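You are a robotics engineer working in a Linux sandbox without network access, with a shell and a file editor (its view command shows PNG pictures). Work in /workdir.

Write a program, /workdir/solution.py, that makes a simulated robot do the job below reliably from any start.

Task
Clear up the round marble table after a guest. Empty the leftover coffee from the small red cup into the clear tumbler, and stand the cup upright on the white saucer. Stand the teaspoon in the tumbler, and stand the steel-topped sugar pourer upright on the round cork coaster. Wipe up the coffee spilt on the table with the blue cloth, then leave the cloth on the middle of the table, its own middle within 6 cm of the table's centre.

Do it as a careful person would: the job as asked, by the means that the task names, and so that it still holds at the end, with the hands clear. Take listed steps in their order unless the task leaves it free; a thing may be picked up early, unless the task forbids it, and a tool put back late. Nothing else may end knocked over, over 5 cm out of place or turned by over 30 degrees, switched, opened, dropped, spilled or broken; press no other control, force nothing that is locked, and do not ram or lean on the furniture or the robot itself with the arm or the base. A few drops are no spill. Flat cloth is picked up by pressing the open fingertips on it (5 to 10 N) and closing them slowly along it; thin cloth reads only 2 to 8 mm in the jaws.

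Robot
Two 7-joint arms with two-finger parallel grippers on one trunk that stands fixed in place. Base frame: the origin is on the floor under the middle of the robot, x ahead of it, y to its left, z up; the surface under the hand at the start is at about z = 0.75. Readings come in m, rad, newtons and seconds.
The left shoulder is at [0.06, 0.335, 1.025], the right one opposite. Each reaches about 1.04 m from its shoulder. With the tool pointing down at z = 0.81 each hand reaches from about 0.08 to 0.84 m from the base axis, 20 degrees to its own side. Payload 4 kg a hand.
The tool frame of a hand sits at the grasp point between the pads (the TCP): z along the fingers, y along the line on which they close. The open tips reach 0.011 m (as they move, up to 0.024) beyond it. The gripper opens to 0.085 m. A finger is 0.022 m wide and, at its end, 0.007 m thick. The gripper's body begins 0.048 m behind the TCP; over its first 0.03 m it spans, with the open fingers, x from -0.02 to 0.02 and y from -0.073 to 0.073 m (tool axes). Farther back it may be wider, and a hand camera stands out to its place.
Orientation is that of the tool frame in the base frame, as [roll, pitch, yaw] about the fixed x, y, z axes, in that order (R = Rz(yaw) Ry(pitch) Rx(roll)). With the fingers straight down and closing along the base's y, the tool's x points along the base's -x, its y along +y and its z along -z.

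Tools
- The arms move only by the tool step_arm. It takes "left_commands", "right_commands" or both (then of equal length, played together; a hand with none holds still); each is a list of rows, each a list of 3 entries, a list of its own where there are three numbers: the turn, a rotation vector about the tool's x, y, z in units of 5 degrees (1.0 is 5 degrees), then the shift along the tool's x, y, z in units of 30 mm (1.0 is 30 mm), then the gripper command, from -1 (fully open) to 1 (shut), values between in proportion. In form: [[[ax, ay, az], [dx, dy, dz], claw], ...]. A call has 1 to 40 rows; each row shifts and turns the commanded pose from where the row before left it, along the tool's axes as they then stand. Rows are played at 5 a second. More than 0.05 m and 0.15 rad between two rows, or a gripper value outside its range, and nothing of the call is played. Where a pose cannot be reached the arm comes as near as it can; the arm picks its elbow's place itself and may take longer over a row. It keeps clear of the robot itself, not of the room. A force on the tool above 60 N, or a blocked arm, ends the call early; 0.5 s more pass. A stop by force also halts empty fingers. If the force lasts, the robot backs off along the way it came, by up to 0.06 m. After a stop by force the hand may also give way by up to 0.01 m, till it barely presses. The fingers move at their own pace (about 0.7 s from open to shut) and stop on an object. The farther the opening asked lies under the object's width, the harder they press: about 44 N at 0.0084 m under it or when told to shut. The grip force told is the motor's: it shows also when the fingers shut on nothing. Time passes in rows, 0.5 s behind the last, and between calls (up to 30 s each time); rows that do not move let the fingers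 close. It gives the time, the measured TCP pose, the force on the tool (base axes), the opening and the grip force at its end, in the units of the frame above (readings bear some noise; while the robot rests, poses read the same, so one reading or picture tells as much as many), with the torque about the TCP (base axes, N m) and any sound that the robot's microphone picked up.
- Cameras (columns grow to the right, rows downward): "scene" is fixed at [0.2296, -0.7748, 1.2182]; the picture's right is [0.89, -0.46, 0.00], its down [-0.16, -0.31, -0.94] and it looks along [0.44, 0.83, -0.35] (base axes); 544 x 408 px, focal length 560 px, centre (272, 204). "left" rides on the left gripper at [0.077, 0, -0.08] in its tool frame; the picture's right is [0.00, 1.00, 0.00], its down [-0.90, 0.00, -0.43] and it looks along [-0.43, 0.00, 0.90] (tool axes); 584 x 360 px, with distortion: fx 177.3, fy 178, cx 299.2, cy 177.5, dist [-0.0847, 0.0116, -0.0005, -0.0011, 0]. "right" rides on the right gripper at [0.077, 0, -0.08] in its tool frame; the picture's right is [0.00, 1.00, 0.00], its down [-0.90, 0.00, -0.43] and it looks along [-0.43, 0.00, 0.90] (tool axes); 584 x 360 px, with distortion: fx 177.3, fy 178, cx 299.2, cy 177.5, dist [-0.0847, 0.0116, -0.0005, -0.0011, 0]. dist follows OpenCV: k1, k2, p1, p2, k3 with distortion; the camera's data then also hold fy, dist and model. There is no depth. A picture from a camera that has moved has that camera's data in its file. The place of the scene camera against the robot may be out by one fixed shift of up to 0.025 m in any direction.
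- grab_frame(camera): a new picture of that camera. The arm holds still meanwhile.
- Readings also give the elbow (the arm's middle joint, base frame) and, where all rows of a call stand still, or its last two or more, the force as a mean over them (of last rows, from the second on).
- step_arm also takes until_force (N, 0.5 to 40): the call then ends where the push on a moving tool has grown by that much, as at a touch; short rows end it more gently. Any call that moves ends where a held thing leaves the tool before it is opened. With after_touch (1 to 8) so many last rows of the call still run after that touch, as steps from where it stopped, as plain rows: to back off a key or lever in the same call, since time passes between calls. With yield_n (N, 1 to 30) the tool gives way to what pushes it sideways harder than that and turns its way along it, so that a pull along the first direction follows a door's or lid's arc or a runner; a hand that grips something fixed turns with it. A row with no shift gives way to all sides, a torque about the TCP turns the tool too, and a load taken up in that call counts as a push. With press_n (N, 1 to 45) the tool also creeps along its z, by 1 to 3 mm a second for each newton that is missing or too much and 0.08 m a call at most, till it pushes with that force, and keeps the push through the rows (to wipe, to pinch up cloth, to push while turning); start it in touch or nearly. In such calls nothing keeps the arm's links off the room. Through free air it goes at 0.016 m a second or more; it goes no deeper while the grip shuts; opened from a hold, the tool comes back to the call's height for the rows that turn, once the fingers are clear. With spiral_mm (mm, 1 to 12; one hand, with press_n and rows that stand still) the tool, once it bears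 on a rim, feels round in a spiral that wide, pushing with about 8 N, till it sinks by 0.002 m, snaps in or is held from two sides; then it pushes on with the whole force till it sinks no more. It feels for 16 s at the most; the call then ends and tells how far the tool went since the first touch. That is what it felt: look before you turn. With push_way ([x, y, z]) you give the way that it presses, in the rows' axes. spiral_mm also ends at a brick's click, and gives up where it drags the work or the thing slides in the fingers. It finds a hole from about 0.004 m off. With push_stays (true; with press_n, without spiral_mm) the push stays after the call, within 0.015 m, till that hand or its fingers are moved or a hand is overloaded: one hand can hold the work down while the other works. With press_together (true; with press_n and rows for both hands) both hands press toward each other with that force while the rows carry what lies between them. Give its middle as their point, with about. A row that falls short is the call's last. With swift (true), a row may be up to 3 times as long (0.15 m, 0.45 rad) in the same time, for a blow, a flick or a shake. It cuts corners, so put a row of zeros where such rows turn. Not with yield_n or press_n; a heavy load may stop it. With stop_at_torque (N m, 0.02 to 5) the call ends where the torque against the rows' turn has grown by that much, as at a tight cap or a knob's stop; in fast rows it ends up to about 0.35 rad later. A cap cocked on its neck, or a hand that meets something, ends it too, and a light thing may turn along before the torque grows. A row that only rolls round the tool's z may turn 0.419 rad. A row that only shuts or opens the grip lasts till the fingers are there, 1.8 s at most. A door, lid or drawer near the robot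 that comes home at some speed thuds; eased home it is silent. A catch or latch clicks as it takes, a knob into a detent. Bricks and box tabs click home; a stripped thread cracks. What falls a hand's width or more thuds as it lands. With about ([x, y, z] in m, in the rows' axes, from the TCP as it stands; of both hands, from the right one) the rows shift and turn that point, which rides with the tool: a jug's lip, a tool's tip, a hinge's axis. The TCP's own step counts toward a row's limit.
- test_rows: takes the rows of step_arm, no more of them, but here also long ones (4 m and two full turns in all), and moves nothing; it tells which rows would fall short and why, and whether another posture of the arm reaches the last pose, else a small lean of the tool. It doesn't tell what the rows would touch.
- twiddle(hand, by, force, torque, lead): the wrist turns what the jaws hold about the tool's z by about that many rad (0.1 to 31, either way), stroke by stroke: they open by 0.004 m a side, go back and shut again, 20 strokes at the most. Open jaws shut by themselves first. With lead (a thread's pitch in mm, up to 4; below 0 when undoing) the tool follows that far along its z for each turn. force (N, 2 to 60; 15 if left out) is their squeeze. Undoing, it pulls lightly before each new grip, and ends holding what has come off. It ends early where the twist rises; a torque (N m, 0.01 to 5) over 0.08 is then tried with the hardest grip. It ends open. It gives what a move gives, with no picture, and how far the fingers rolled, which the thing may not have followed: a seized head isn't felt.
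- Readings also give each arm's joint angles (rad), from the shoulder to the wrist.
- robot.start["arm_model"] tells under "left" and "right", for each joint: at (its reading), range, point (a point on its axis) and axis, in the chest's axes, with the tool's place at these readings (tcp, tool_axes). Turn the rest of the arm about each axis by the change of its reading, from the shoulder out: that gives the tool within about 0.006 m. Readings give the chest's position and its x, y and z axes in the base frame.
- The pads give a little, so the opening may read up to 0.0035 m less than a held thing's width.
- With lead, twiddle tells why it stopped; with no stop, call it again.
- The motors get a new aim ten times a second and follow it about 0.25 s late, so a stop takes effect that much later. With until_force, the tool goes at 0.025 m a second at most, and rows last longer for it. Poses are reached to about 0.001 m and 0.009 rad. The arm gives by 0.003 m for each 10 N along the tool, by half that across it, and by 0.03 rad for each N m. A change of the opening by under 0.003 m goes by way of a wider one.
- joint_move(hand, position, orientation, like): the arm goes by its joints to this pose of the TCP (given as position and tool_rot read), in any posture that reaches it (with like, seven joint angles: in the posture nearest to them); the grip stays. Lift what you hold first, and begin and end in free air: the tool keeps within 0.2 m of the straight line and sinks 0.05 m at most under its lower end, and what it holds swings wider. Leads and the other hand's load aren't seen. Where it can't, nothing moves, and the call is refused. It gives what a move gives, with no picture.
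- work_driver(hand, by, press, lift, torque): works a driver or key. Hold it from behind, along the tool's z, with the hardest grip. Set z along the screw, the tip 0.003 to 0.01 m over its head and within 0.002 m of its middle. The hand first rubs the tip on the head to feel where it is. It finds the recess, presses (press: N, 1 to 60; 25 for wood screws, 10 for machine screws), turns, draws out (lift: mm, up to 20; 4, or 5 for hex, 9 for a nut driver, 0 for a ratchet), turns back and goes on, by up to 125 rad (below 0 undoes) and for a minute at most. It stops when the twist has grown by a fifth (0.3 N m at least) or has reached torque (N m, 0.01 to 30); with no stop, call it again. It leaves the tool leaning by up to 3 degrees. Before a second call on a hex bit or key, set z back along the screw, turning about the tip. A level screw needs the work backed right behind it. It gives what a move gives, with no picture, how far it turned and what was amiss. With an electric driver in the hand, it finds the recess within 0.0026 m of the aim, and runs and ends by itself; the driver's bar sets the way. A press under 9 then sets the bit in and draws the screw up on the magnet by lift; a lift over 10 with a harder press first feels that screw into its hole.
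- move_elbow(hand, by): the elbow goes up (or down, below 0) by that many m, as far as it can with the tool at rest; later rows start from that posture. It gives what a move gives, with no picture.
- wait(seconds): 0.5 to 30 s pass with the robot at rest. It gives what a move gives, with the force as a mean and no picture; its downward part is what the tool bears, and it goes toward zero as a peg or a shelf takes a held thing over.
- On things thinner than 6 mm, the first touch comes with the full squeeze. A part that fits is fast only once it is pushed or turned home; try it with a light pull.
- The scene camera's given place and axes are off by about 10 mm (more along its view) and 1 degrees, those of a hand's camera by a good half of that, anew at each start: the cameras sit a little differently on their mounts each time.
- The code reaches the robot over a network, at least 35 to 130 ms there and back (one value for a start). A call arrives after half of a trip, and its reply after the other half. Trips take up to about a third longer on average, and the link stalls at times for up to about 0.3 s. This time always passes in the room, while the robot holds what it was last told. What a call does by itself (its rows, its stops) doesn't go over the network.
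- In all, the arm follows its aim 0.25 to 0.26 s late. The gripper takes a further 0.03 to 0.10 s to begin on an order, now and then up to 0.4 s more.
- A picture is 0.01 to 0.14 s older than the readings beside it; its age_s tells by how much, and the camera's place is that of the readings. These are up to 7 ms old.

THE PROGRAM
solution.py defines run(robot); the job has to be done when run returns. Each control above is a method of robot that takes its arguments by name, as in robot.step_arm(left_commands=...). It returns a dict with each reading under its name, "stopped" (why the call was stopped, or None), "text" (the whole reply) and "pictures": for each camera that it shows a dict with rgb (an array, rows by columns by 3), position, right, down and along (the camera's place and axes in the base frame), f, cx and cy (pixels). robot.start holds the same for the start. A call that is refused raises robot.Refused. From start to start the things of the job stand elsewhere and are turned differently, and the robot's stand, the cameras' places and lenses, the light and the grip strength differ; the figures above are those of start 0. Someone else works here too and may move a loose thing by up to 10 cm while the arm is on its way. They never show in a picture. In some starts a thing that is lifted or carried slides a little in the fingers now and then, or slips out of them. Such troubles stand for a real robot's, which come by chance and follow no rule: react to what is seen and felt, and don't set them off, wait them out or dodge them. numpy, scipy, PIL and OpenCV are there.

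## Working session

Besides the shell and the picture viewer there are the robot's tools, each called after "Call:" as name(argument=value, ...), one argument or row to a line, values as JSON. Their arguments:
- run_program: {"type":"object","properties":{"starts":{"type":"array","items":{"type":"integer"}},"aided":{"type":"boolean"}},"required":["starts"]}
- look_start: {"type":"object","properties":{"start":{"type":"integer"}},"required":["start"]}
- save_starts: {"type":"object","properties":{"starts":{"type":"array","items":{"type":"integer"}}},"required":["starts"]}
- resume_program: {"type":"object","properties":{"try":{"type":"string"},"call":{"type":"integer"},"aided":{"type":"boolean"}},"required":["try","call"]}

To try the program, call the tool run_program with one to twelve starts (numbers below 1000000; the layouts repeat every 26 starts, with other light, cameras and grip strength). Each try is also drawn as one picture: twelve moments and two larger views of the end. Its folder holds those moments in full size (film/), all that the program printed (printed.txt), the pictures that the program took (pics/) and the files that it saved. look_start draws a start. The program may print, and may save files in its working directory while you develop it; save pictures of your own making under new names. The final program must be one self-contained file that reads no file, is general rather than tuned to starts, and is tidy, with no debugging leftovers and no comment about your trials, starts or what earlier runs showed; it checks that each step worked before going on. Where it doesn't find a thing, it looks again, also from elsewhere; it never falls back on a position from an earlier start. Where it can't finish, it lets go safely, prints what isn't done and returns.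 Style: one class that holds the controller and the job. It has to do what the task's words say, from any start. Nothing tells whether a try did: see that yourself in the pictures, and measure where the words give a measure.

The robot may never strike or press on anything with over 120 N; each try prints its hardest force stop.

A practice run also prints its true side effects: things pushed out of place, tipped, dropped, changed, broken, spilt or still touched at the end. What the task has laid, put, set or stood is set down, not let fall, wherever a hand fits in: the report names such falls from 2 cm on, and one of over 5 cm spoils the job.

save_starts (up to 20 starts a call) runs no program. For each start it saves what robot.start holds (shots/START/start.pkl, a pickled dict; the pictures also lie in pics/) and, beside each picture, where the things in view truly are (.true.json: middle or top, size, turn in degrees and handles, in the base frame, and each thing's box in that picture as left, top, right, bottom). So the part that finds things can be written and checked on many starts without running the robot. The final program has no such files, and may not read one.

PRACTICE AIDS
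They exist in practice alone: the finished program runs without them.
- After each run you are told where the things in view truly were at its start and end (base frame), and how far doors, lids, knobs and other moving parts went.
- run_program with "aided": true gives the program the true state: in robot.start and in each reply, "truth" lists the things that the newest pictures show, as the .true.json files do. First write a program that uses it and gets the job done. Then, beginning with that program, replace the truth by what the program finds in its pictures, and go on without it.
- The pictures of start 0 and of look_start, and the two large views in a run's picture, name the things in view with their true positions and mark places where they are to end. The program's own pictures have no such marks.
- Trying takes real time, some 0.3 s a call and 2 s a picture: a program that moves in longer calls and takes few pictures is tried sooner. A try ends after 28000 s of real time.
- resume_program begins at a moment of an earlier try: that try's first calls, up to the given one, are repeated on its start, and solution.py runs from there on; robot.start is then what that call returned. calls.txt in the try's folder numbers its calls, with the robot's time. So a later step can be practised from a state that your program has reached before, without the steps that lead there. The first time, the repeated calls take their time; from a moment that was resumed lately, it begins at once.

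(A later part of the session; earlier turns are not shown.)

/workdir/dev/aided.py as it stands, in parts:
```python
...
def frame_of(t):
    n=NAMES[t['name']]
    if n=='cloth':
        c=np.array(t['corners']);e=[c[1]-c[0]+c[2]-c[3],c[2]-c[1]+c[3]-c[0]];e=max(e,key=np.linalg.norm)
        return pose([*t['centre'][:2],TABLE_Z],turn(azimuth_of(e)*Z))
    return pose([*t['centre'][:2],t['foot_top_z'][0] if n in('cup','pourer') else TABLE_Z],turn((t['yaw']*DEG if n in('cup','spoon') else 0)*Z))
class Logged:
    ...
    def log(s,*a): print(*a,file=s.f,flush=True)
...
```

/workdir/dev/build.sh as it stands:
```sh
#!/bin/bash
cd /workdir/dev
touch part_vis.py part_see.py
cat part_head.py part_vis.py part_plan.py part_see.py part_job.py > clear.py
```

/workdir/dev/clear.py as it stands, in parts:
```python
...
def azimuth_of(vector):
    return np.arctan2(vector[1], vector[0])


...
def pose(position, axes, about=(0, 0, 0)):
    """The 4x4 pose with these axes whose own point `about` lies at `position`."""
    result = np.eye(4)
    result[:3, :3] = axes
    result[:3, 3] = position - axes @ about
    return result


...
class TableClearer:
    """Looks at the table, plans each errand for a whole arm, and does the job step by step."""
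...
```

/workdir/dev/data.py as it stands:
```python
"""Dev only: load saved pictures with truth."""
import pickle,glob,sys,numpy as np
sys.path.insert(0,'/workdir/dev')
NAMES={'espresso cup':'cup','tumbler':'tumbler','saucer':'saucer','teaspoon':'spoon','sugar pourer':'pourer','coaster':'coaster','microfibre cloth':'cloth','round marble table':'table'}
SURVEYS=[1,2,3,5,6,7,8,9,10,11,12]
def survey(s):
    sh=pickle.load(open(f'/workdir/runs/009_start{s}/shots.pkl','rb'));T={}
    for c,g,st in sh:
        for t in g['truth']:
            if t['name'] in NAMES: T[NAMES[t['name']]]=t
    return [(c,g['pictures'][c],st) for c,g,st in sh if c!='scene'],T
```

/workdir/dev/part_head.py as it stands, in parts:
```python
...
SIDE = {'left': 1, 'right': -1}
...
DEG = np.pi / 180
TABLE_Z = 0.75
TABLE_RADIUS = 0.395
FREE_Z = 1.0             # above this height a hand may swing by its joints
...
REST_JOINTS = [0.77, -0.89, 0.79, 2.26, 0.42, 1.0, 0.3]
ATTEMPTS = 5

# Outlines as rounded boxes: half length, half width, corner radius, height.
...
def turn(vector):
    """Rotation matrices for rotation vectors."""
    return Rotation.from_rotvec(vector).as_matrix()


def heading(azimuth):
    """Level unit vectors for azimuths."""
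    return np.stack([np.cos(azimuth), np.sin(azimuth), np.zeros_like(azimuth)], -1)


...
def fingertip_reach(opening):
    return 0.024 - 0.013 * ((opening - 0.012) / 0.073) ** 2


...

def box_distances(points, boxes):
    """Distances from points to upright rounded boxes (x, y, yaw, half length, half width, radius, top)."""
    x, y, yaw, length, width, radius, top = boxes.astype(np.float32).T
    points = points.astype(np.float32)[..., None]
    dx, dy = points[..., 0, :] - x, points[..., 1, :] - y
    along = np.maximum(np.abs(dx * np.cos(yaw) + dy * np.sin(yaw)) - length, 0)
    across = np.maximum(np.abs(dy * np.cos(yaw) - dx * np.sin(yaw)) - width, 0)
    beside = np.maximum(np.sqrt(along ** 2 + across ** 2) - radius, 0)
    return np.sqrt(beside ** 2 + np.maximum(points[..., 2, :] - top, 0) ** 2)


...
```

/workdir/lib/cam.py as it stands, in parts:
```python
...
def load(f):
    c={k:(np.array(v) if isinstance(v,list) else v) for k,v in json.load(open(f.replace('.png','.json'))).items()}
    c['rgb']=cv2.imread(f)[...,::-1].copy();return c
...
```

View /workdir/view/a.png

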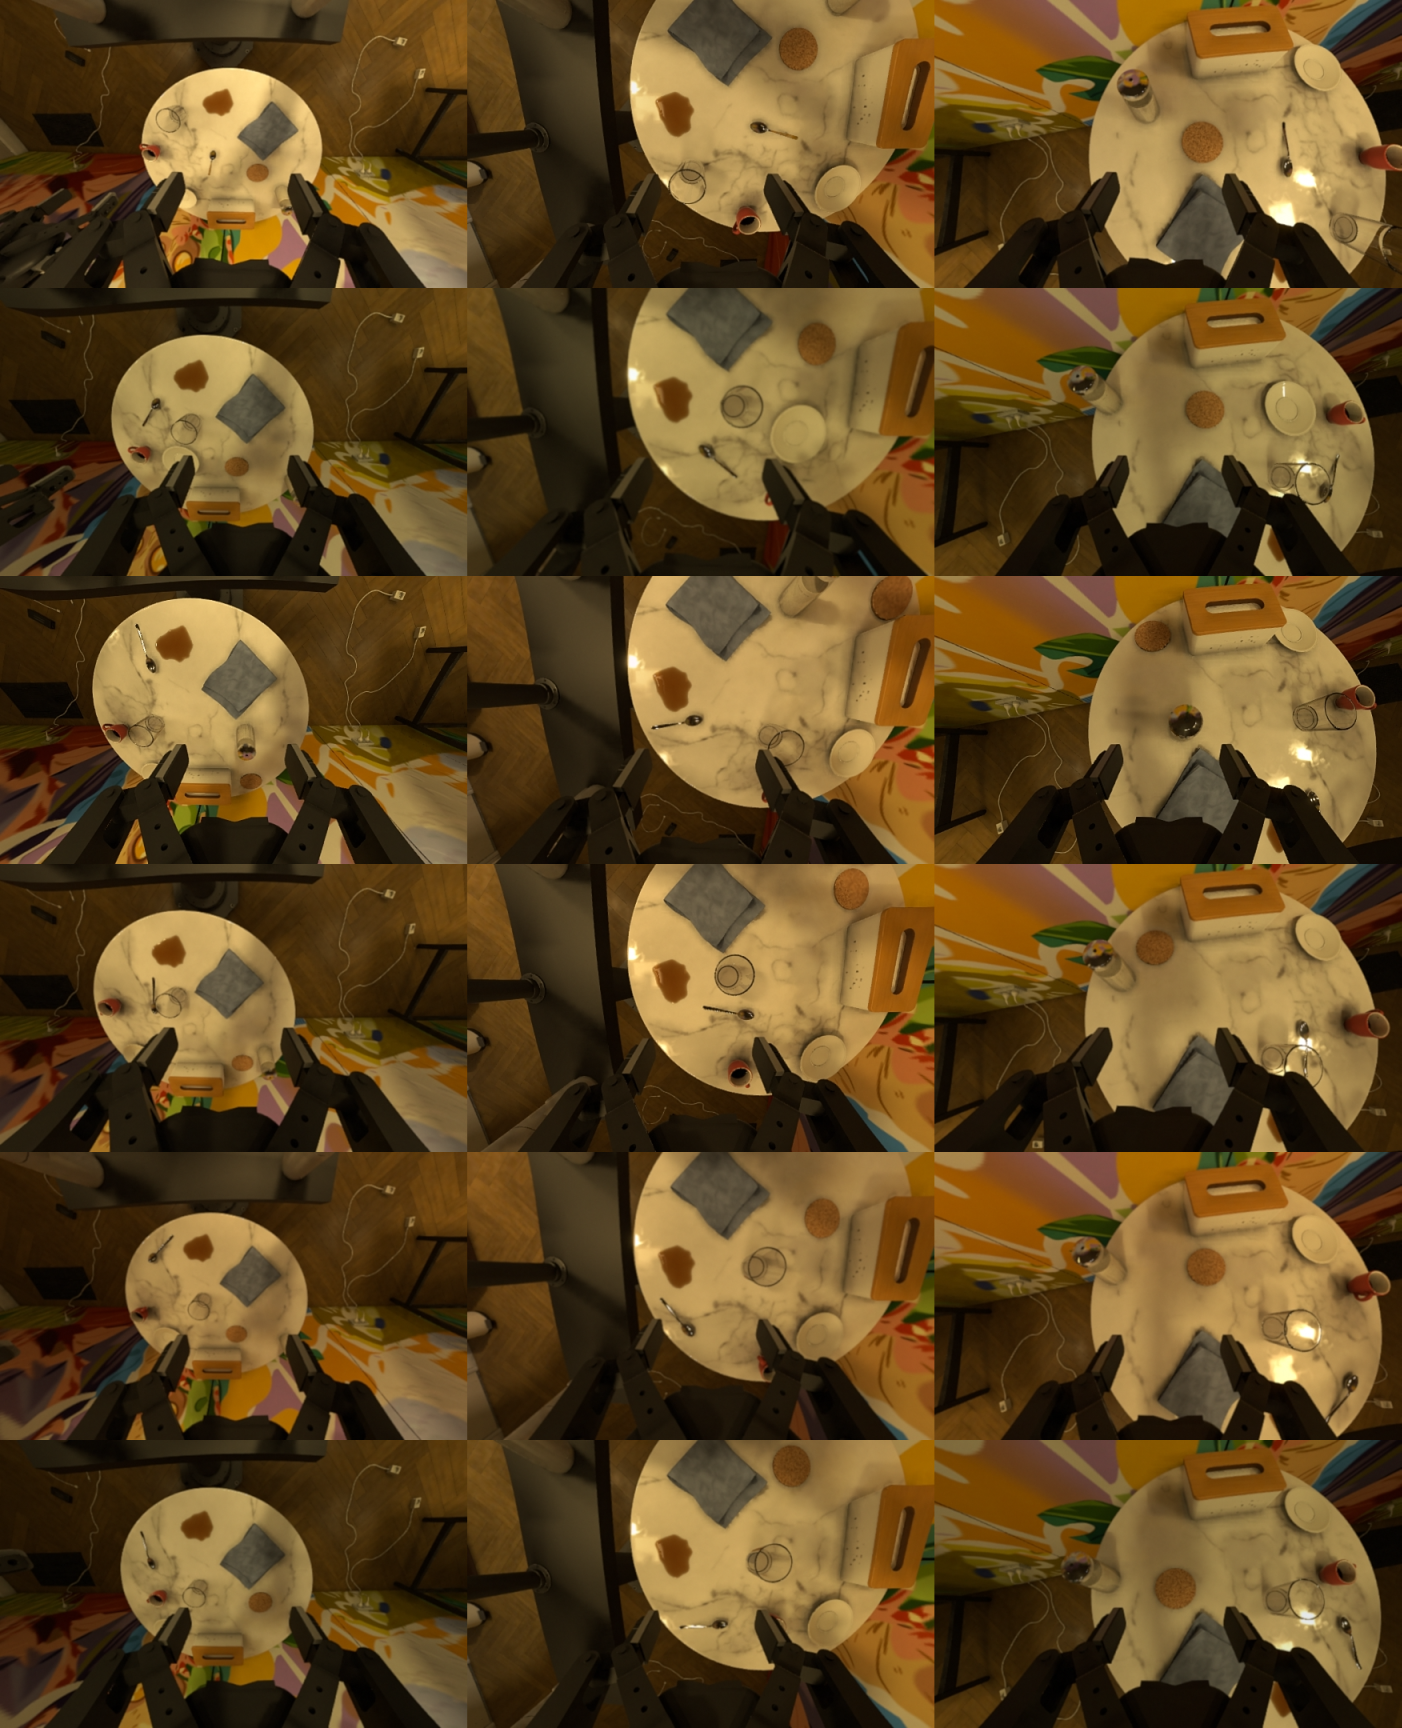

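```bash
cd /workdir/dev && cat > part_vis.py <<'E'


def mounted(picture, mount):
    """A camera's place and axes (as rows) after a correction of its mount: shift and turn in its own axes."""
    axes = np.array([picture['right'], picture['down'], picture['along']])
    return picture['position'] + mount[:3] @ axes, turn(mount[3:]) @ axes


def project(view, points):
    """Pixel places of points in the base frame."""
    local = (points - view.position).astype(np.float32) @ view.axes.T.astype(np.float32)
    depth = np.maximum(local[..., 2], 0.01)
    x, y = local[..., 0] / depth, local[..., 1] / depth
    lens = view.picture
    k1, k2, p1, p2, k3 = map(float, lens['dist'])
    r2 = x * x + y * y
    stretch = 1 + r2 * (k1 + r2 * (k2 + r2 * k3))
    return np.stack([(x * stretch + 2 * p1 * x * y + p2 * (r2 + 2 * x * x)) * lens['f'] + lens['cx'],
                     (y * stretch + p1 * (r2 + 2 * y * y) + 2 * p2 * x * y) * lens['fy'] + lens['cy']], -1).clip(-9e3, 9e3)


def pixel_rays(picture, pixels):
    """Unit rays in the camera's axes through pixel places."""
    matrix = np.array([[picture['f'], 0, picture['cx']], [0, picture['fy'], picture['cy']], [0, 0, 1]])
    flat = cv2.undistortPointsIter(pixels.reshape(-1, 1, 2).astype(float), matrix, np.asarray(picture['dist'], float),
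                                   None, None, (cv2.TERM_CRITERIA_COUNT, 20, 0)).reshape(pixels.shape)
    rays = np.concatenate([flat, np.ones_like(flat[..., :1])], -1)
    return rays / np.linalg.norm(rays, axis=-1, keepdims=True)


def sample(image, pixels):
    """An image's values at a two-dimensional array of pixel places, and zero outside it."""
    return cv2.remap(image, pixels.astype(np.float32), None, cv2.INTER_LINEAR)


def blurred(image, sigma):
    return cv2.GaussianBlur(image, (0, 0), sigma)


def ring(radius, height, count):
    return radius * heading(np.linspace(0, 2 * np.pi, count + 1)) + height * Z


def level_grid(middle, reach, step):
    """A square array of points on a level plane."""
    offsets = np.arange(-round(reach / step), round(reach / step) + 1) * step
    return middle + offsets[:, None, None] * X + offsets[None, :, None] * Y


def rim_pixels(view, centre, reach):
    """Where the bright table top ends along spokes from its centre: rays, and metres per pixel there."""
    radii = TABLE_RADIUS + np.arange(-reach - 0.012, reach + 0.012, 0.001)
    pixels = project(view, centre + ring(1, 0, 240)[1:, None] * radii[:, None])
    pale = sample(view.rgb.min(2), pixels)
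    fall = -np.gradient(cv2.GaussianBlur(pale, (0, 0), 2.0, sigmaY=0.01), axis=1)
    peaks = fall[:, 12:-12].argmax(1) + 12
    spokes, window = np.arange(len(peaks))[:, None], peaks[:, None] + np.arange(-12, 13)
    weights = np.maximum(fall[spokes, window] - 0.4 * fall[spokes, peaks[:, None]], 0) + 1e-9
    found = (pixels[spokes, window] * weights[..., None]).sum(1) / weights.sum(1, keepdims=True)
    inner, outer = pale[spokes, window][:, :5].mean(1), pale[spokes, window][:, -5:].mean(1)
    good = (inner > 1.6 * outer) & (inner > 0.5 * np.median(pale[:, 0][pale[:, 0] > 0])) & (sample(view.clear, pixels)[spokes, window].min(1) > 0.9)
    scale = 0.024 / np.linalg.norm(pixels[spokes, window][:, 0] - pixels[spokes, window][:, -1], axis=1).clip(1)
    return pixel_rays(view.picture, found)[good], scale[good]
E
cat > part_see.py <<'E'

    # ---------------------------------------------------------------- seeing

    def view_of(self, hand, picture):
        """A picture with its camera, and a map of the pixels that the hand and its load leave clear."""
        view = Record(hand=hand, picture=picture, rgb=picture['rgb'].astype(np.float32))
        view.position, view.axes = mounted(picture, self.mounts[hand])
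        rows, columns = view.rgb.shape[:2]
        grid = np.stack(np.meshgrid(np.arange(0.5, columns, 2), np.arange(0.5, rows, 2)), -1)
        rays = pixel_rays(picture, grid) @ view.axes
        tool = self.tool(hand)
        spheres = camera_shade(self.state[f'{hand}_gripper_width'])
        centres = spheres[:, :3] @ tool[:3, :3].T + tool[:3, 3] - view.position
        along = rays @ centres.T
        shaded = ((along > 0) & ((centres ** 2).sum(1) - along ** 2 < spheres[:, 3] ** 2)).any(-1)
        view.clear = cv2.resize(np.float32(~shaded), (columns, rows))
        return view

    def find_table(self, views):
        """Roughly place the table: a disc that is brighter just inside its rim than just outside."""
        centres = level_grid(np.array([0.65, 0, TABLE_Z]), 0.3, 0.01).reshape(-1, 1, 3)
        score = 0
        for view in views:
            pale = np.log(blurred(view.rgb.min(2), 1.5) + 5)
            inner, outer = (project(view, centres + ring(TABLE_RADIUS + step, 0, 48)) for step in (-0.015, 0.015))
            step = (sample(pale, inner) - sample(pale, outer)).clip(-0.5, 0.8)
            score += (step * sample(view.clear, inner) * sample(view.clear, outer)).sum(1)
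        self.centre = centres[score.argmax(), 0]

    def calibrate(self, views):
        """Fit the table's centre and the cameras' mounts to the table's rim in all the pictures."""
        def misfit(values):
            mounts = dict(zip(SIDE, values[4:].reshape(2, 6)))
            errors = [values[2:] / [0.005, 1, *MOUNT_DOUBT, *MOUNT_DOUBT]]
            for view, (rays, scale) in zip(views, rims):
                position, axes = mounted(view.picture, mounts[view.hand])
                rays = rays @ axes
                spots = position[:2] + rays[:, :2] * (TABLE_Z - position[2]) / rays[:, 2:]
                pixels = (np.linalg.norm(spots - values[:2], axis=1) - TABLE_RADIUS - values[2]) / scale - values[3]
                errors.append(np.sign(pixels) * np.sqrt(np.log1p((pixels / slack) ** 2)))
            return np.concatenate(errors)

        values = np.concatenate([self.centre[:2], [0, 0], *self.mounts.values()])
        for reach, slack in ((0.03, 4), (0.012, 1), (0.006, 0.5)):
            rims = [rim_pixels(view, self.centre, reach) for view in views]
            values = least_squares(misfit, values, x_scale=0.01, max_nfev=30).x
            self.centre = np.array([*values[:2], TABLE_Z])
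            self.mounts = dict(zip(SIDE, values[4:].reshape(2, 6)))
            for view in views:
                view.position, view.axes = mounted(view.picture, self.mounts[view.hand])
        self.dbg = values, misfit(values), rims
E
python3 - <<'E'
p='/workdir/dev/part_head.py';s=open(p).read()
s=s.replace("ATTEMPTS = 5\n","MOUNT_DOUBT = [0.004] * 3 + [0.008] * 3   # likely error of a hand camera's place and axes\nATTEMPTS = 5\n")
s=s.replace("def box_distances","""def camera_shade(opening):
    \"\"\"Spheres in tool axes that cover what the hand camera sees of its own gripper.\"\"\"
    half, tip = opening / 2, fingertip_reach(opening)
    finger = [(0.004, half + 0.003, tip - 0.006, 0.011), (0.004, half + 0.004, tip - 0.017, 0.011),
              (0.004, half + 0.006, tip - 0.03, 0.013), (0.005, half + 0.016, tip - 0.044, 0.018),
              (0.008, 0.6 * half + 0.004, tip - 0.06, 0.015), (0.005, 0.6 * half + 0.032, tip - 0.066, 0.021),
              (0.005, 0.052, -0.075, 0.025), (0.008, 0.015, -0.084, 0.028)]
    return np.array([(x, side * y, z, radius) for x, y, z, radius in finger for side in (1, -1)])


def box_distances""")
open(p,'w').write(s)
E
./build.sh; cat >> data.py <<'E'
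def clearer(s):
    import clear
    class R: start=pickle.load(open(f'/workdir/shots/{s%26}/start.pkl','rb'))
    return clear.TableClearer(R)
def views_of(j,V):
    out=[]
    for c,p,st in V:
        j.state=st;out.append(j.view_of(c,p))
    return out
def shots(run): return pickle.load(open(f'/workdir/runs/{run}/shots.pkl','rb'))['shots']
E
cat > /tmp/t1.py <<'E'
import sys;sys.path.insert(0,'/workdir/dev')
from data import *
from clear import *
import time
np.set_printoptions(precision=2,suppress=True,linewidth=200)
for s in SURVEYS:
    V,T=survey(s);j=clearer(s);t=time.time();W=views_of(j,V);t1=time.time()
    j.find_table(W[:2]);c0=j.centre.copy();j.calibrate(W)
    v,r,rims=j.dbg
    print(s,(c0-T['table']['top'])[:2]*1000,(j.centre-T['table']['top'])[:2]*1000,'dR %.1f px %.2f'%(v[2]*1000,v[3]),j.mounts['left']*1000,j.mounts['right']*1000,'med',np.median(abs(r)).round(2),len(r),'t %.1f %.1f'%(t1-t,time.time()-t1))
ims=[]
j=clearer(5)
for sh in [shots('010_start5')[k] for k in (0,2,7,12,-3,-2)]:
    j.state=sh['state'];v=j.view_of(sh['camera'],sh['pic']);im=(v.rgb*2).clip(0,255).astype(np.uint8)
    cv2.drawContours(im,cv2.findContours((v.clear>.5).astype(np.uint8),1,1)[0],-1,(0,255,0));ims.append(im)
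cv2.imwrite('/workdir/view/a.png',np.vstack([np.hstack(ims[:3]),np.hstack(ims[3:])])[...,::-1])
E
python3 /tmp/t1.py
```

```text
1 [-3.  0.] [ 1.29 -0.04] dR 4.0 px 0.42 [ 3.71 -2.23  0.33  9.66  8.74 12.  ] [-4.64 -2.62  1.57  3.67 -0.75  2.28] med 0.38 1323 t 1.1 1.1
2 [-13.  10.] [ 0.34 -0.41] dR 5.2 px 0.34 [ -0.82   1.13 -14.71   5.72  -2.38   0.57] [-0.69  2.27  7.56  3.49  4.47  6.57] med 0.31 1372 t 1.0 0.9
3 [-13.   0.] [-1.21 -2.22] dR 6.7 px -0.34 [ 4.28  2.5  -9.21  1.04  0.33 -5.44] [ 3.53 -0.41  1.64  4.78  4.92  5.14] med 0.26 1351 t 0.6 0.8
5 [ -3. -20.] [ 1.91 -0.73] dR 6.4 px -0.02 [ 9.34  7.2  -0.85  2.83 -4.39  2.11] [  1.29  -2.56  -8.15  -4.88 -11.44  -9.52] med 0.35 1328 t 0.4 1.1
6 [7. 0.] [ 0.06 -1.37] dR 5.4 px 0.21 [ 3.92 -9.03 -9.02 -9.58  4.17 -4.31] [ -2.17   1.63 -13.33  -1.67   4.46   3.82] med 0.28 1375 t 0.4 0.7
7 [ -3. -10.] [ 1.22 -0.5 ] dR 4.0 px 0.50 [ 1.98  3.05 -6.21 -2.51  6.54 -8.9 ] [ -1.23  -0.07 -10.74  -4.66  -3.89  -2.04] med 0.3 1375 t 0.3 0.7
8 [-3.  0.] [-1.53 -0.41] dR 5.4 px 0.13 [-3.39  1.23 -5.72 -2.24 -2.17  1.32] [ 0.85 -3.76  5.16  8.06 -4.59 -3.31] med 0.31 1310 t 0.3 0.8
9 [-13. -20.] [-1.16 -1.01] dR 5.1 px 0.21 [  7.7   -6.09   8.6   -0.35   9.79 -12.69] [  3.99  -0.6   -8.63  -2.48 -13.48  -1.44] med 0.21 1304 t 0.4 0.8
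10 [-13.   0.] [ 0.74 -0.72] dR 5.8 px -0.01 [ 0.53 -0.14 -9.04 -2.41 -9.11 -9.09] [-6.89  0.05 -3.08  6.79 -3.47 -3.62] med 0.31 1344 t 0.4 0.9
11 [  7. -10.] [ 0.14 -1.1 ] dR 6.3 px 0.05 [ 5.97 -2.27 -1.09  0.12 -2.6  10.34] [  5.5   -4.41  -4.28   0.01   0.44 -10.88] med 0.3 1303 t 0.4 1.0
12 [-3. 10.] [-0.79 -1.57] dR 5.4 px -0.00 [ 5.35  4.25 -7.5   7.43  5.63 -7.62] [ 0.78  0.18  1.53 -8.18  7.23 11.32] med 0.28 1355 t 0.6 0.8
```

View /workdir/view/a.png

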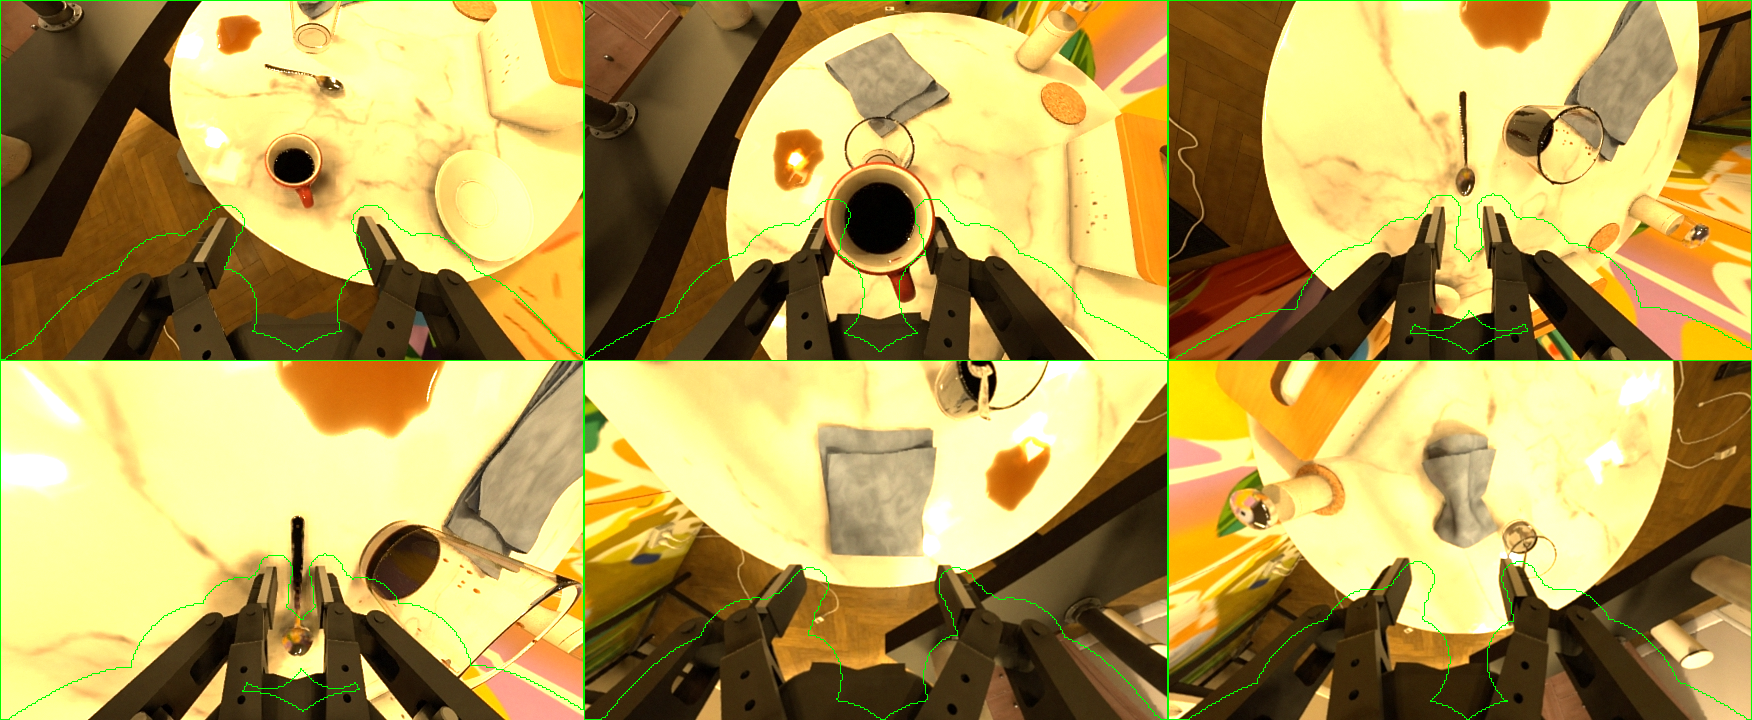

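```bash
cd /workdir/dev && python3 - <<'E'
p='/workdir/dev/part_head.py';s=open(p).read()
s=s.replace("TABLE_RADIUS = 0.395","TABLE_RADIUS = 0.4")
s=s.replace("(0.005, 0.052, -0.075, 0.025), (0.008, 0.015, -0.084, 0.028)]","(0.005, 0.052, -0.075, 0.025), (0.008, 0.012, -0.076, 0.028)]")
open(p,'w').write(s)
p='/workdir/dev/part_see.py';s=open(p).read()
s=s.replace("values[4:]","values[2:]").replace("[values[2:] / [0.005, 1, *MOUNT_DOUBT, *MOUNT_DOUBT]]","[values[2:] / (2 * MOUNT_DOUBT)]").replace(" - TABLE_RADIUS - values[2]) / scale - values[3]"," - TABLE_RADIUS) / scale - 0.2").replace("[self.centre[:2], [0, 0], *","[self.centre[:2], *")
open(p,'w').write(s)
p='/workdir/dev/part_head.py';s=open(p).read()
s=s.replace("MOUNT_DOUBT = [0.004] * 3 + [0.008] * 3 ","MOUNT_DOUBT = [0.004, 0.004, 0.008] + [0.007] * 3 ")
open(p,'w').write(s)
E
./build.sh; cat >> data.py <<'E'
_cal={}
def calibrated(s):
    V,T=survey(s);j=clearer(s);W=views_of(j,V);j.find_table(W[:2]);j.calibrate(W);return j,views_of(j,V),T
def true_of(sh):
    return {NAMES[t['name']]:t for t in sh['truth'] if t['name'] in NAMES}
def crop(v,P,lines,size=300,span=0.09,gain=None):
    import cv2
    from clear import project
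    c=project(v,np.array(P));d=np.linalg.norm(np.array(P)-v.position);half=span/d*177*1.05;k=size/2/half
    M=np.array([[k,0,size/2-k*c[0]],[0,k,size/2-k*c[1]]],float)
    im=cv2.warpAffine(v.rgb,M,(size,size),flags=cv2.INTER_CUBIC);im=(im/np.percentile(v.rgb.reshape(-1,3),90,axis=0)*210).clip(0,255).astype(np.uint8)
    for L in lines:
        for p in project(v,L).reshape(-1,2)@M[:,:2].T+M[:,2]: cv2.circle(im,(int(p[0]*8),int(p[1]*8)),8,(0,255,0),-1,cv2.LINE_AA,3)
    return im
def sheet(ims,cols,out='/workdir/view/a.png'):
    import cv2
    while len(ims)%cols: ims.append(np.zeros_like(ims[0]))
    cv2.imwrite(out,np.vstack([np.hstack(ims[i:i+cols]) for i in range(0,len(ims),cols)])[...,::-1])
E
cat > /tmp/t1.py <<'E'
import sys;sys.path.insert(0,'/workdir/dev')
from data import *
from clear import *
R={'pourer':[(.034,0.003),(.027,.117)],'cup':[(.03,.056)],'tumbler':[(.039,.092),(.034,0.002)],'saucer':[(.075,.02),(.03,.008)],'coaster':[(.05,.006)]}
ims={n:[] for n in R}
for s in (5,9):
    j,W,T=calibrated(s)
    for n in R:
        P=np.array([*T[n]['centre'][:2],.75])
        for v in (W[7],W[8]) if n in('pourer','coaster') else (W[3],):
            ims[n].append(crop(v,T[n]['centre'],[P+ring(r,h,16) for r,h in R[n]],290))
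    for sh in shots(f'010_start{s}'):
        if sh['camera']=='scene' or 'find' not in sh['who']: continue
        j.state=sh['state'];v=j.view_of(sh['camera'],sh['pic']);t=true_of(sh)
        n={('pick_round',None):'cup' if sh['camera']=='right' else 'pourer',('pour','cup'):'tumbler',('stand_on','cup'):'saucer',('stand_on','pourer'):'coaster',('clear_spoon','spoon'):'tumbler'}.get((sh['who'].split('<')[-1],sh['load']))
        if n: ims[n].append(crop(v,t[n]['centre'],[np.array([*t[n]['centre'][:2],.75])+ring(r,h,16) for r,h in R[n]],290))
sheet(sum([(x+[np.zeros_like(x[0])]*6)[:6] for x in ims.values()],[]),6)
E
python3 /tmp/t1.py
```

```text
(no output)
```

View /workdir/view/a.png

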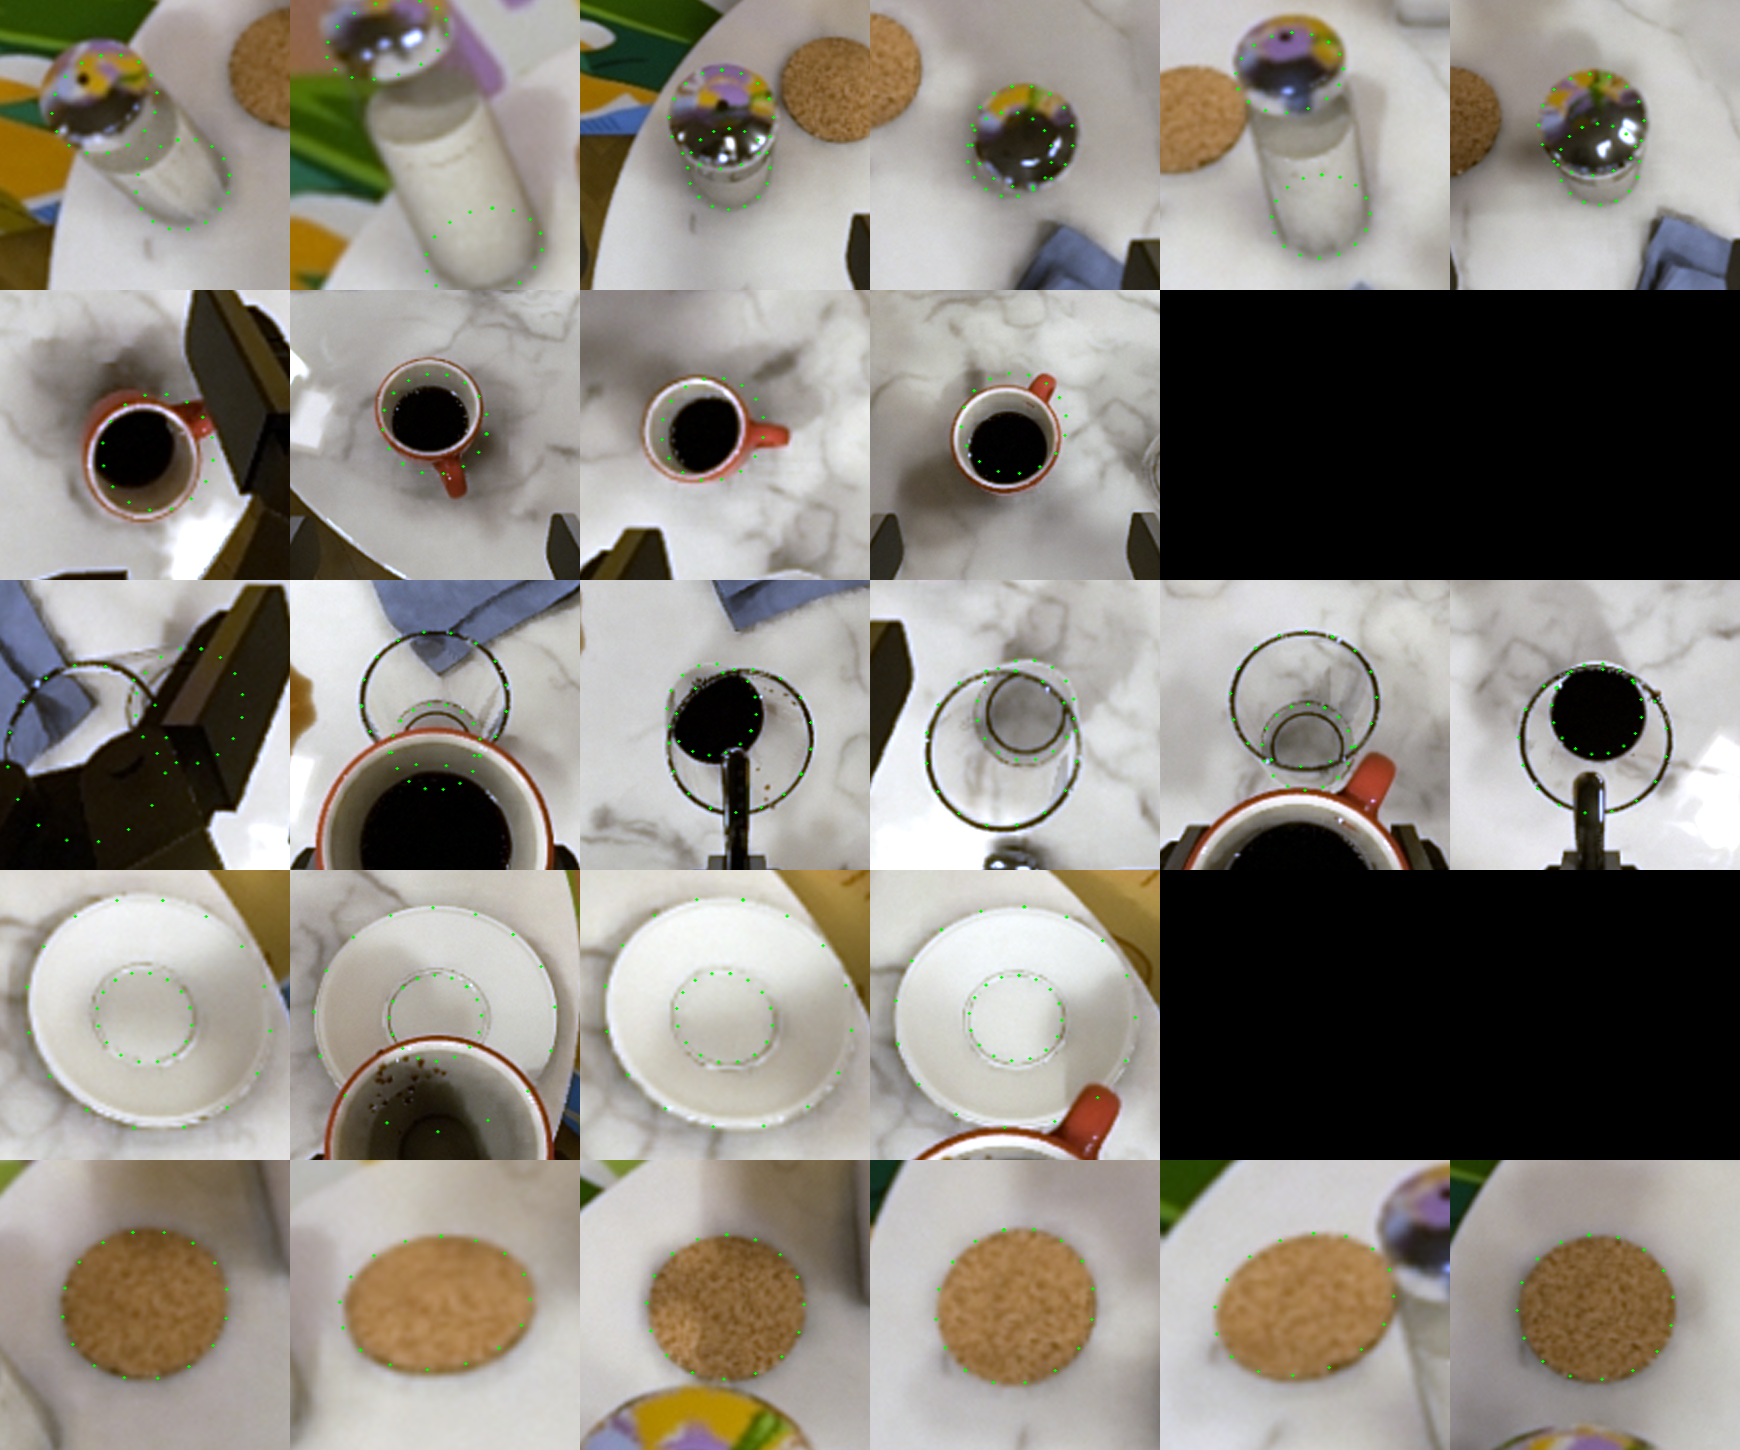

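```bash
cd /workdir/dev && cat >> part_vis.py <<'E'


def edge_map(rgb):
    """For each pixel the doubled direction across the edge through it, as a vector no longer than one."""
    tone = blurred(np.log(rgb + 20), 0.7)
    gx, gy = (cv2.Sobel(tone, cv2.CV_32F, dx, 1 - dx, scale=1 / 8) for dx in (1, 0))
    xx, yy, xy = (blurred(product.mean(2), 0.8) for product in (gx * gx, gy * gy, gx * gy))
    return np.dstack([xx - yy, 2 * xy]) / (xx + yy + EDGE_FLOOR ** 2)[..., None]


def edge_support(view, lines):
    """For candidates' lines of points, how well each piece runs along an edge, and whether it is in sight."""
    pixels = project(view, lines)
    steps = np.diff(pixels, axis=-2)
    middles = (pixels[..., 1:, :] - steps / 2).reshape(len(lines), -1, 2)
    dx, dy = steps.reshape(len(lines), -1, 2).transpose(2, 0, 1)
    edges = sample(view.edges, middles)
    return (edges[..., 0] * (dy * dy - dx * dx) - edges[..., 1] * 2 * dx * dy) / (dx * dx + dy * dy + 1e-6), sample(view.clear, middles)
E
sed -i 's/^ATTEMPTS = 5/EDGE_FLOOR = 0.008       # relative change per pixel below which an edge counts for little\nATTEMPTS = 5/' part_head.py
sed -i 's/        view.clear = cv2.resize(np.float32(~shaded), (columns, rows))/&\n        view.edges = edge_map(view.rgb)/' part_see.py
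./build.sh; cat >> data.py <<'E'
def all_surveys():
    import os
    f='/tmp/cal.pkl'
    if not os.path.exists(f):
        out={}
        for s in SURVEYS:
            j,W,T=calibrated(s);out[s]=(j.centre,j.mounts)
        pickle.dump(out,open(f,'wb'))
    cal=pickle.load(open(f,'rb'))
    for s in SURVEYS:
        V,T=survey(s);j=clearer(s);j.centre,j.mounts=cal[s];yield s,j,views_of(j,V),T
E
cat > /tmp/t1.py <<'E'
import sys;sys.path.insert(0,'/workdir/dev')
from data import *
from clear import *
rs=np.arange(.01,.085,.0005);zs=np.arange(-.005,.145,.001)
acc={n:np.zeros((2,len(zs),len(rs))) for n in ('cup','tumbler','saucer','coaster','pourer')}
L=np.array([[ring(r,z,32)] for z in zs for r in rs])
off=np.arange(-.002,.014,.0005);oc=np.zeros(len(off))
for s,j,W,T in all_surveys():
    for n in acc:
        P=np.array([*T[n]['centre'][:2],.75])
        for k,v in enumerate(W):
            if k in(0,1,5,9): continue
            if n=='cup':
                e,c=edge_support(v,(P-off[:,None]*heading(T[n]['yaw']*DEG))[:,None,None]+ring(.029,.056,32));oc+=(e*c).sum(1)
            e,c=edge_support(v,L+P-(n=='cup')*.006*heading(T[n]['yaw']*DEG));acc[n]+=np.array([(e*c).sum(1),c.sum(1)]).reshape(2,len(zs),len(rs))
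print('cup off',off[oc.argmax()])
ims=[]
from scipy.ndimage import maximum_filter
for n,a in acc.items():
    m=a[0]/a[1];pk=np.argwhere((m==maximum_filter(m,7))&(m>.3));print(n,[(round(rs[b],4),round(zs[a_],3),round(m[a_,b],2)) for a_,b in pk].__repr__().replace('np.float64',''))
    ims.append(cv2.resize(cv2.applyColorMap((m[::-1].clip(0,1)*255).astype(np.uint8),cv2.COLORMAP_TURBO)[...,::-1],(300,600)))
sheet(ims,5)
E
python3 /tmp/t1.py
```

```text
cup off 0.0115
cup [((0.038), (0.006), (0.37)), ((0.0285), (0.027), (0.47)), ((0.0265), (0.055), (0.73))]
tumbler [((0.028), (0.004), (0.69)), ((0.0345), (0.011), (0.62)), ((0.04), (0.093), (0.88))]
saucer [((0.046), (-0.005), (0.38)), ((0.029), (0.007), (0.54)), ((0.036), (0.009), (0.58)), ((0.0725), (0.022), (0.86))]
coaster [((0.053), (0.004), (0.91))]
pourer [((0.037), (0.002), (0.48)), ((0.027), (0.086), (0.59)), ((0.029), (0.117), (0.52)), ((0.029), (0.126), (0.53)), ((0.012), (0.135), (0.48))]
```

View /workdir/view/a.png

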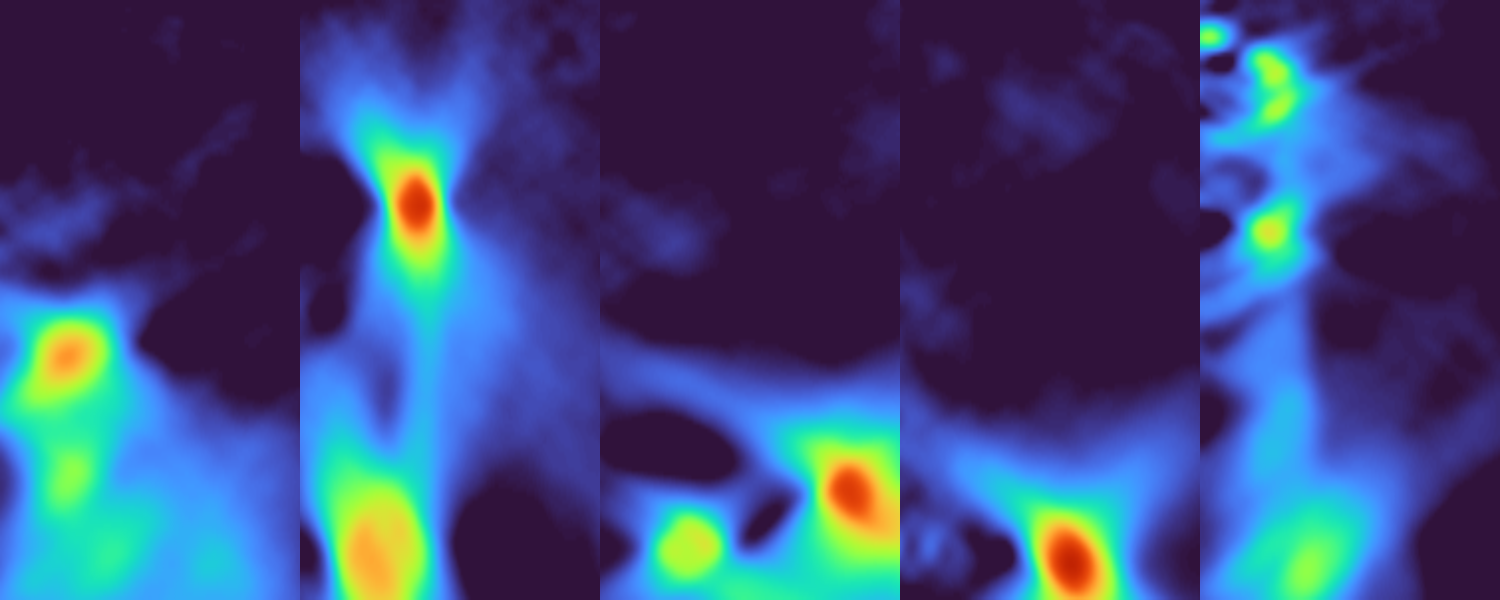

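```bash
cd /workdir/dev && python3 - <<'E'
p='aided.py';s=open(p).read()
s=s.replace("    return pose([*t['centre'][:2],t['foot_top_z']","    c=np.array(t['centre'])-(n=='cup')*.012*heading(t['yaw']*DEG)\n    return pose([*c[:2],t['foot_top_z']")
open(p,'w').write(s)
E
cat > /tmp/t1.py <<'E'
import sys;sys.path.insert(0,'/workdir/dev')
from data import *
from clear import *
from aided import frame_of
np.set_printoptions(precision=2,suppress=True,linewidth=200)
A={};ims=[]
for s,j,W,T in all_surveys():
    C=j.centre;F={n:frame_of(t) for n,t in T.items() if n!='table'}
    for k,v in enumerate(W):
        if k in(0,1,5,9): continue
        g=level_grid(C,.26,.01);px=project(v,g);ok=sample(v.clear,px)>.9;white=np.median(sample(v.rgb,px)[ok],0)
        t=np.log((v.rgb+4)/(white+4));m=np.dstack([t[...,0]-t[...,1],t[...,1]-t[...,2],t[...,1]])
        def add(n,P):
            px=project(v,P.reshape(1,-1,3));ok=sample(v.clear,px)>.9
            if ok.mean()>.9: A.setdefault(n,[]).append(np.median(sample(m,px)[ok],0))
        p=lambda n:F[n][:3,3]
        d=azimuth_of(v.position-p('cup'))
        if np.linalg.norm((v.position-p('cup'))[:2])>.1: add('cup wall',p('cup')+.029*heading(d+np.linspace(-1,1,9))+.038*Z)
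        add('handle',p('cup')+np.linspace(.038,.048,5)[:,None]*F['cup'][:3,0]+.044*Z)
        add('coaster',p('coaster')+ring(.03,.006,12));add('cloth',p('cloth')+ring(.04,.01,12));add('spill',C+[-.28,-.045,0]+ring(.02,0,12))
        add('lid',C+[.247,0,0]+np.array([[x,y,.09] for x in(-.04,.04) for y in(-.08,-.04,0,.04,.08)]))
        add('cap',p('pourer')+ring(.015,.13,12));add('saucer',p('saucer')+ring(.05,.012,12))
        add('bowl',p('spoon')+.048*F['spoon'][:3,0]+ring(.006,.005,12));add('stem',p('spoon')+np.linspace(-.06,-.02,9)[:,None]*F['spoon'][:3,0]+.004*Z)
        for a in range(0,360,30): add('table',C+.36*heading(a*DEG)+ring(.01,0,6))
        A.setdefault('white',[]).append(white)
        if k==3 and s in(1,2,5,7,9,11) or k==7 and s in (3,6,8,10,12,1):
            g=level_grid(C,.42,.002)[::-1,::-1];ims.append((sample(v.rgb,project(v,g))/white*190).clip(0,255).astype(np.uint8))
for n,a in A.items(): a=np.array(a);print(n,len(a),*[np.percentile(a[:,c],[2,10,50,90,98]) for c in range(3)])
sheet(ims,4)
E
python3 /tmp/t1.py
```

```text
cup wall 41 [0.38 0.52 0.75 0.83 0.86] [0.09 0.15 0.26 0.35 0.38] [-1.54 -1.39 -1.21 -0.79 -0.61]
handle 40 [0.06 0.1  0.58 0.8  0.85] [0.03 0.08 0.23 0.44 0.54] [-1.61 -1.42 -0.79 -0.4  -0.27]
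coaster 61 [0.22 0.24 0.25 0.3  0.31] [0.39 0.41 0.45 0.53 0.6 ] [-0.77 -0.66 -0.48 -0.32 -0.28]
cloth 48 [-0.13 -0.12 -0.11 -0.1  -0.09] [-0.28 -0.27 -0.27 -0.26 -0.25] [-0.75 -0.63 -0.45 -0.35 -0.34]
spill 33 [0.39 0.4  0.41 0.43 0.44] [1.13 1.16 1.22 1.27 1.29] [-0.97 -0.9  -0.8  -0.74 -0.69]
bowl 53 [-0.07 -0.04  0.04  0.16  0.18] [-0.22 -0.06  0.15  0.41  0.57] [-1.5  -1.36 -0.92 -0.54 -0.43]
stem 44 [-0.11 -0.06  0.06  0.16  0.19] [-0.29 -0.13  0.19  0.97  1.1 ] [-1.45 -1.29 -0.73 -0.09  0.33]
table 529 [-0.04 -0.02  0.    0.32  0.66] [-0.06 -0.03  0.01  1.16  1.36] [-1.31 -0.62 -0.02  0.22  0.37]
white 66 [112.34 135.74 157.08 172.63 184.07] [ 96.02 109.24 125.52 138.74 148.14] [56.19 60.97 70.15 79.11 84.74]
lid 34 [0.3  0.31 0.32 0.33 0.33] [1.13 1.18 1.26 1.32 1.37] [-0.59 -0.55 -0.42 -0.38 -0.33]
cap 38 [0.04 0.07 0.12 0.15 0.2 ] [-0.12 -0.05  0.17  0.36  0.56] [-1.19 -1.1  -0.52 -0.39 -0.29]
saucer 48 [-0.03 -0.03 -0.02 -0.01 -0.  ] [0.   0.01 0.02 0.03 0.04] [0.13 0.15 0.2  0.26 0.29]
```

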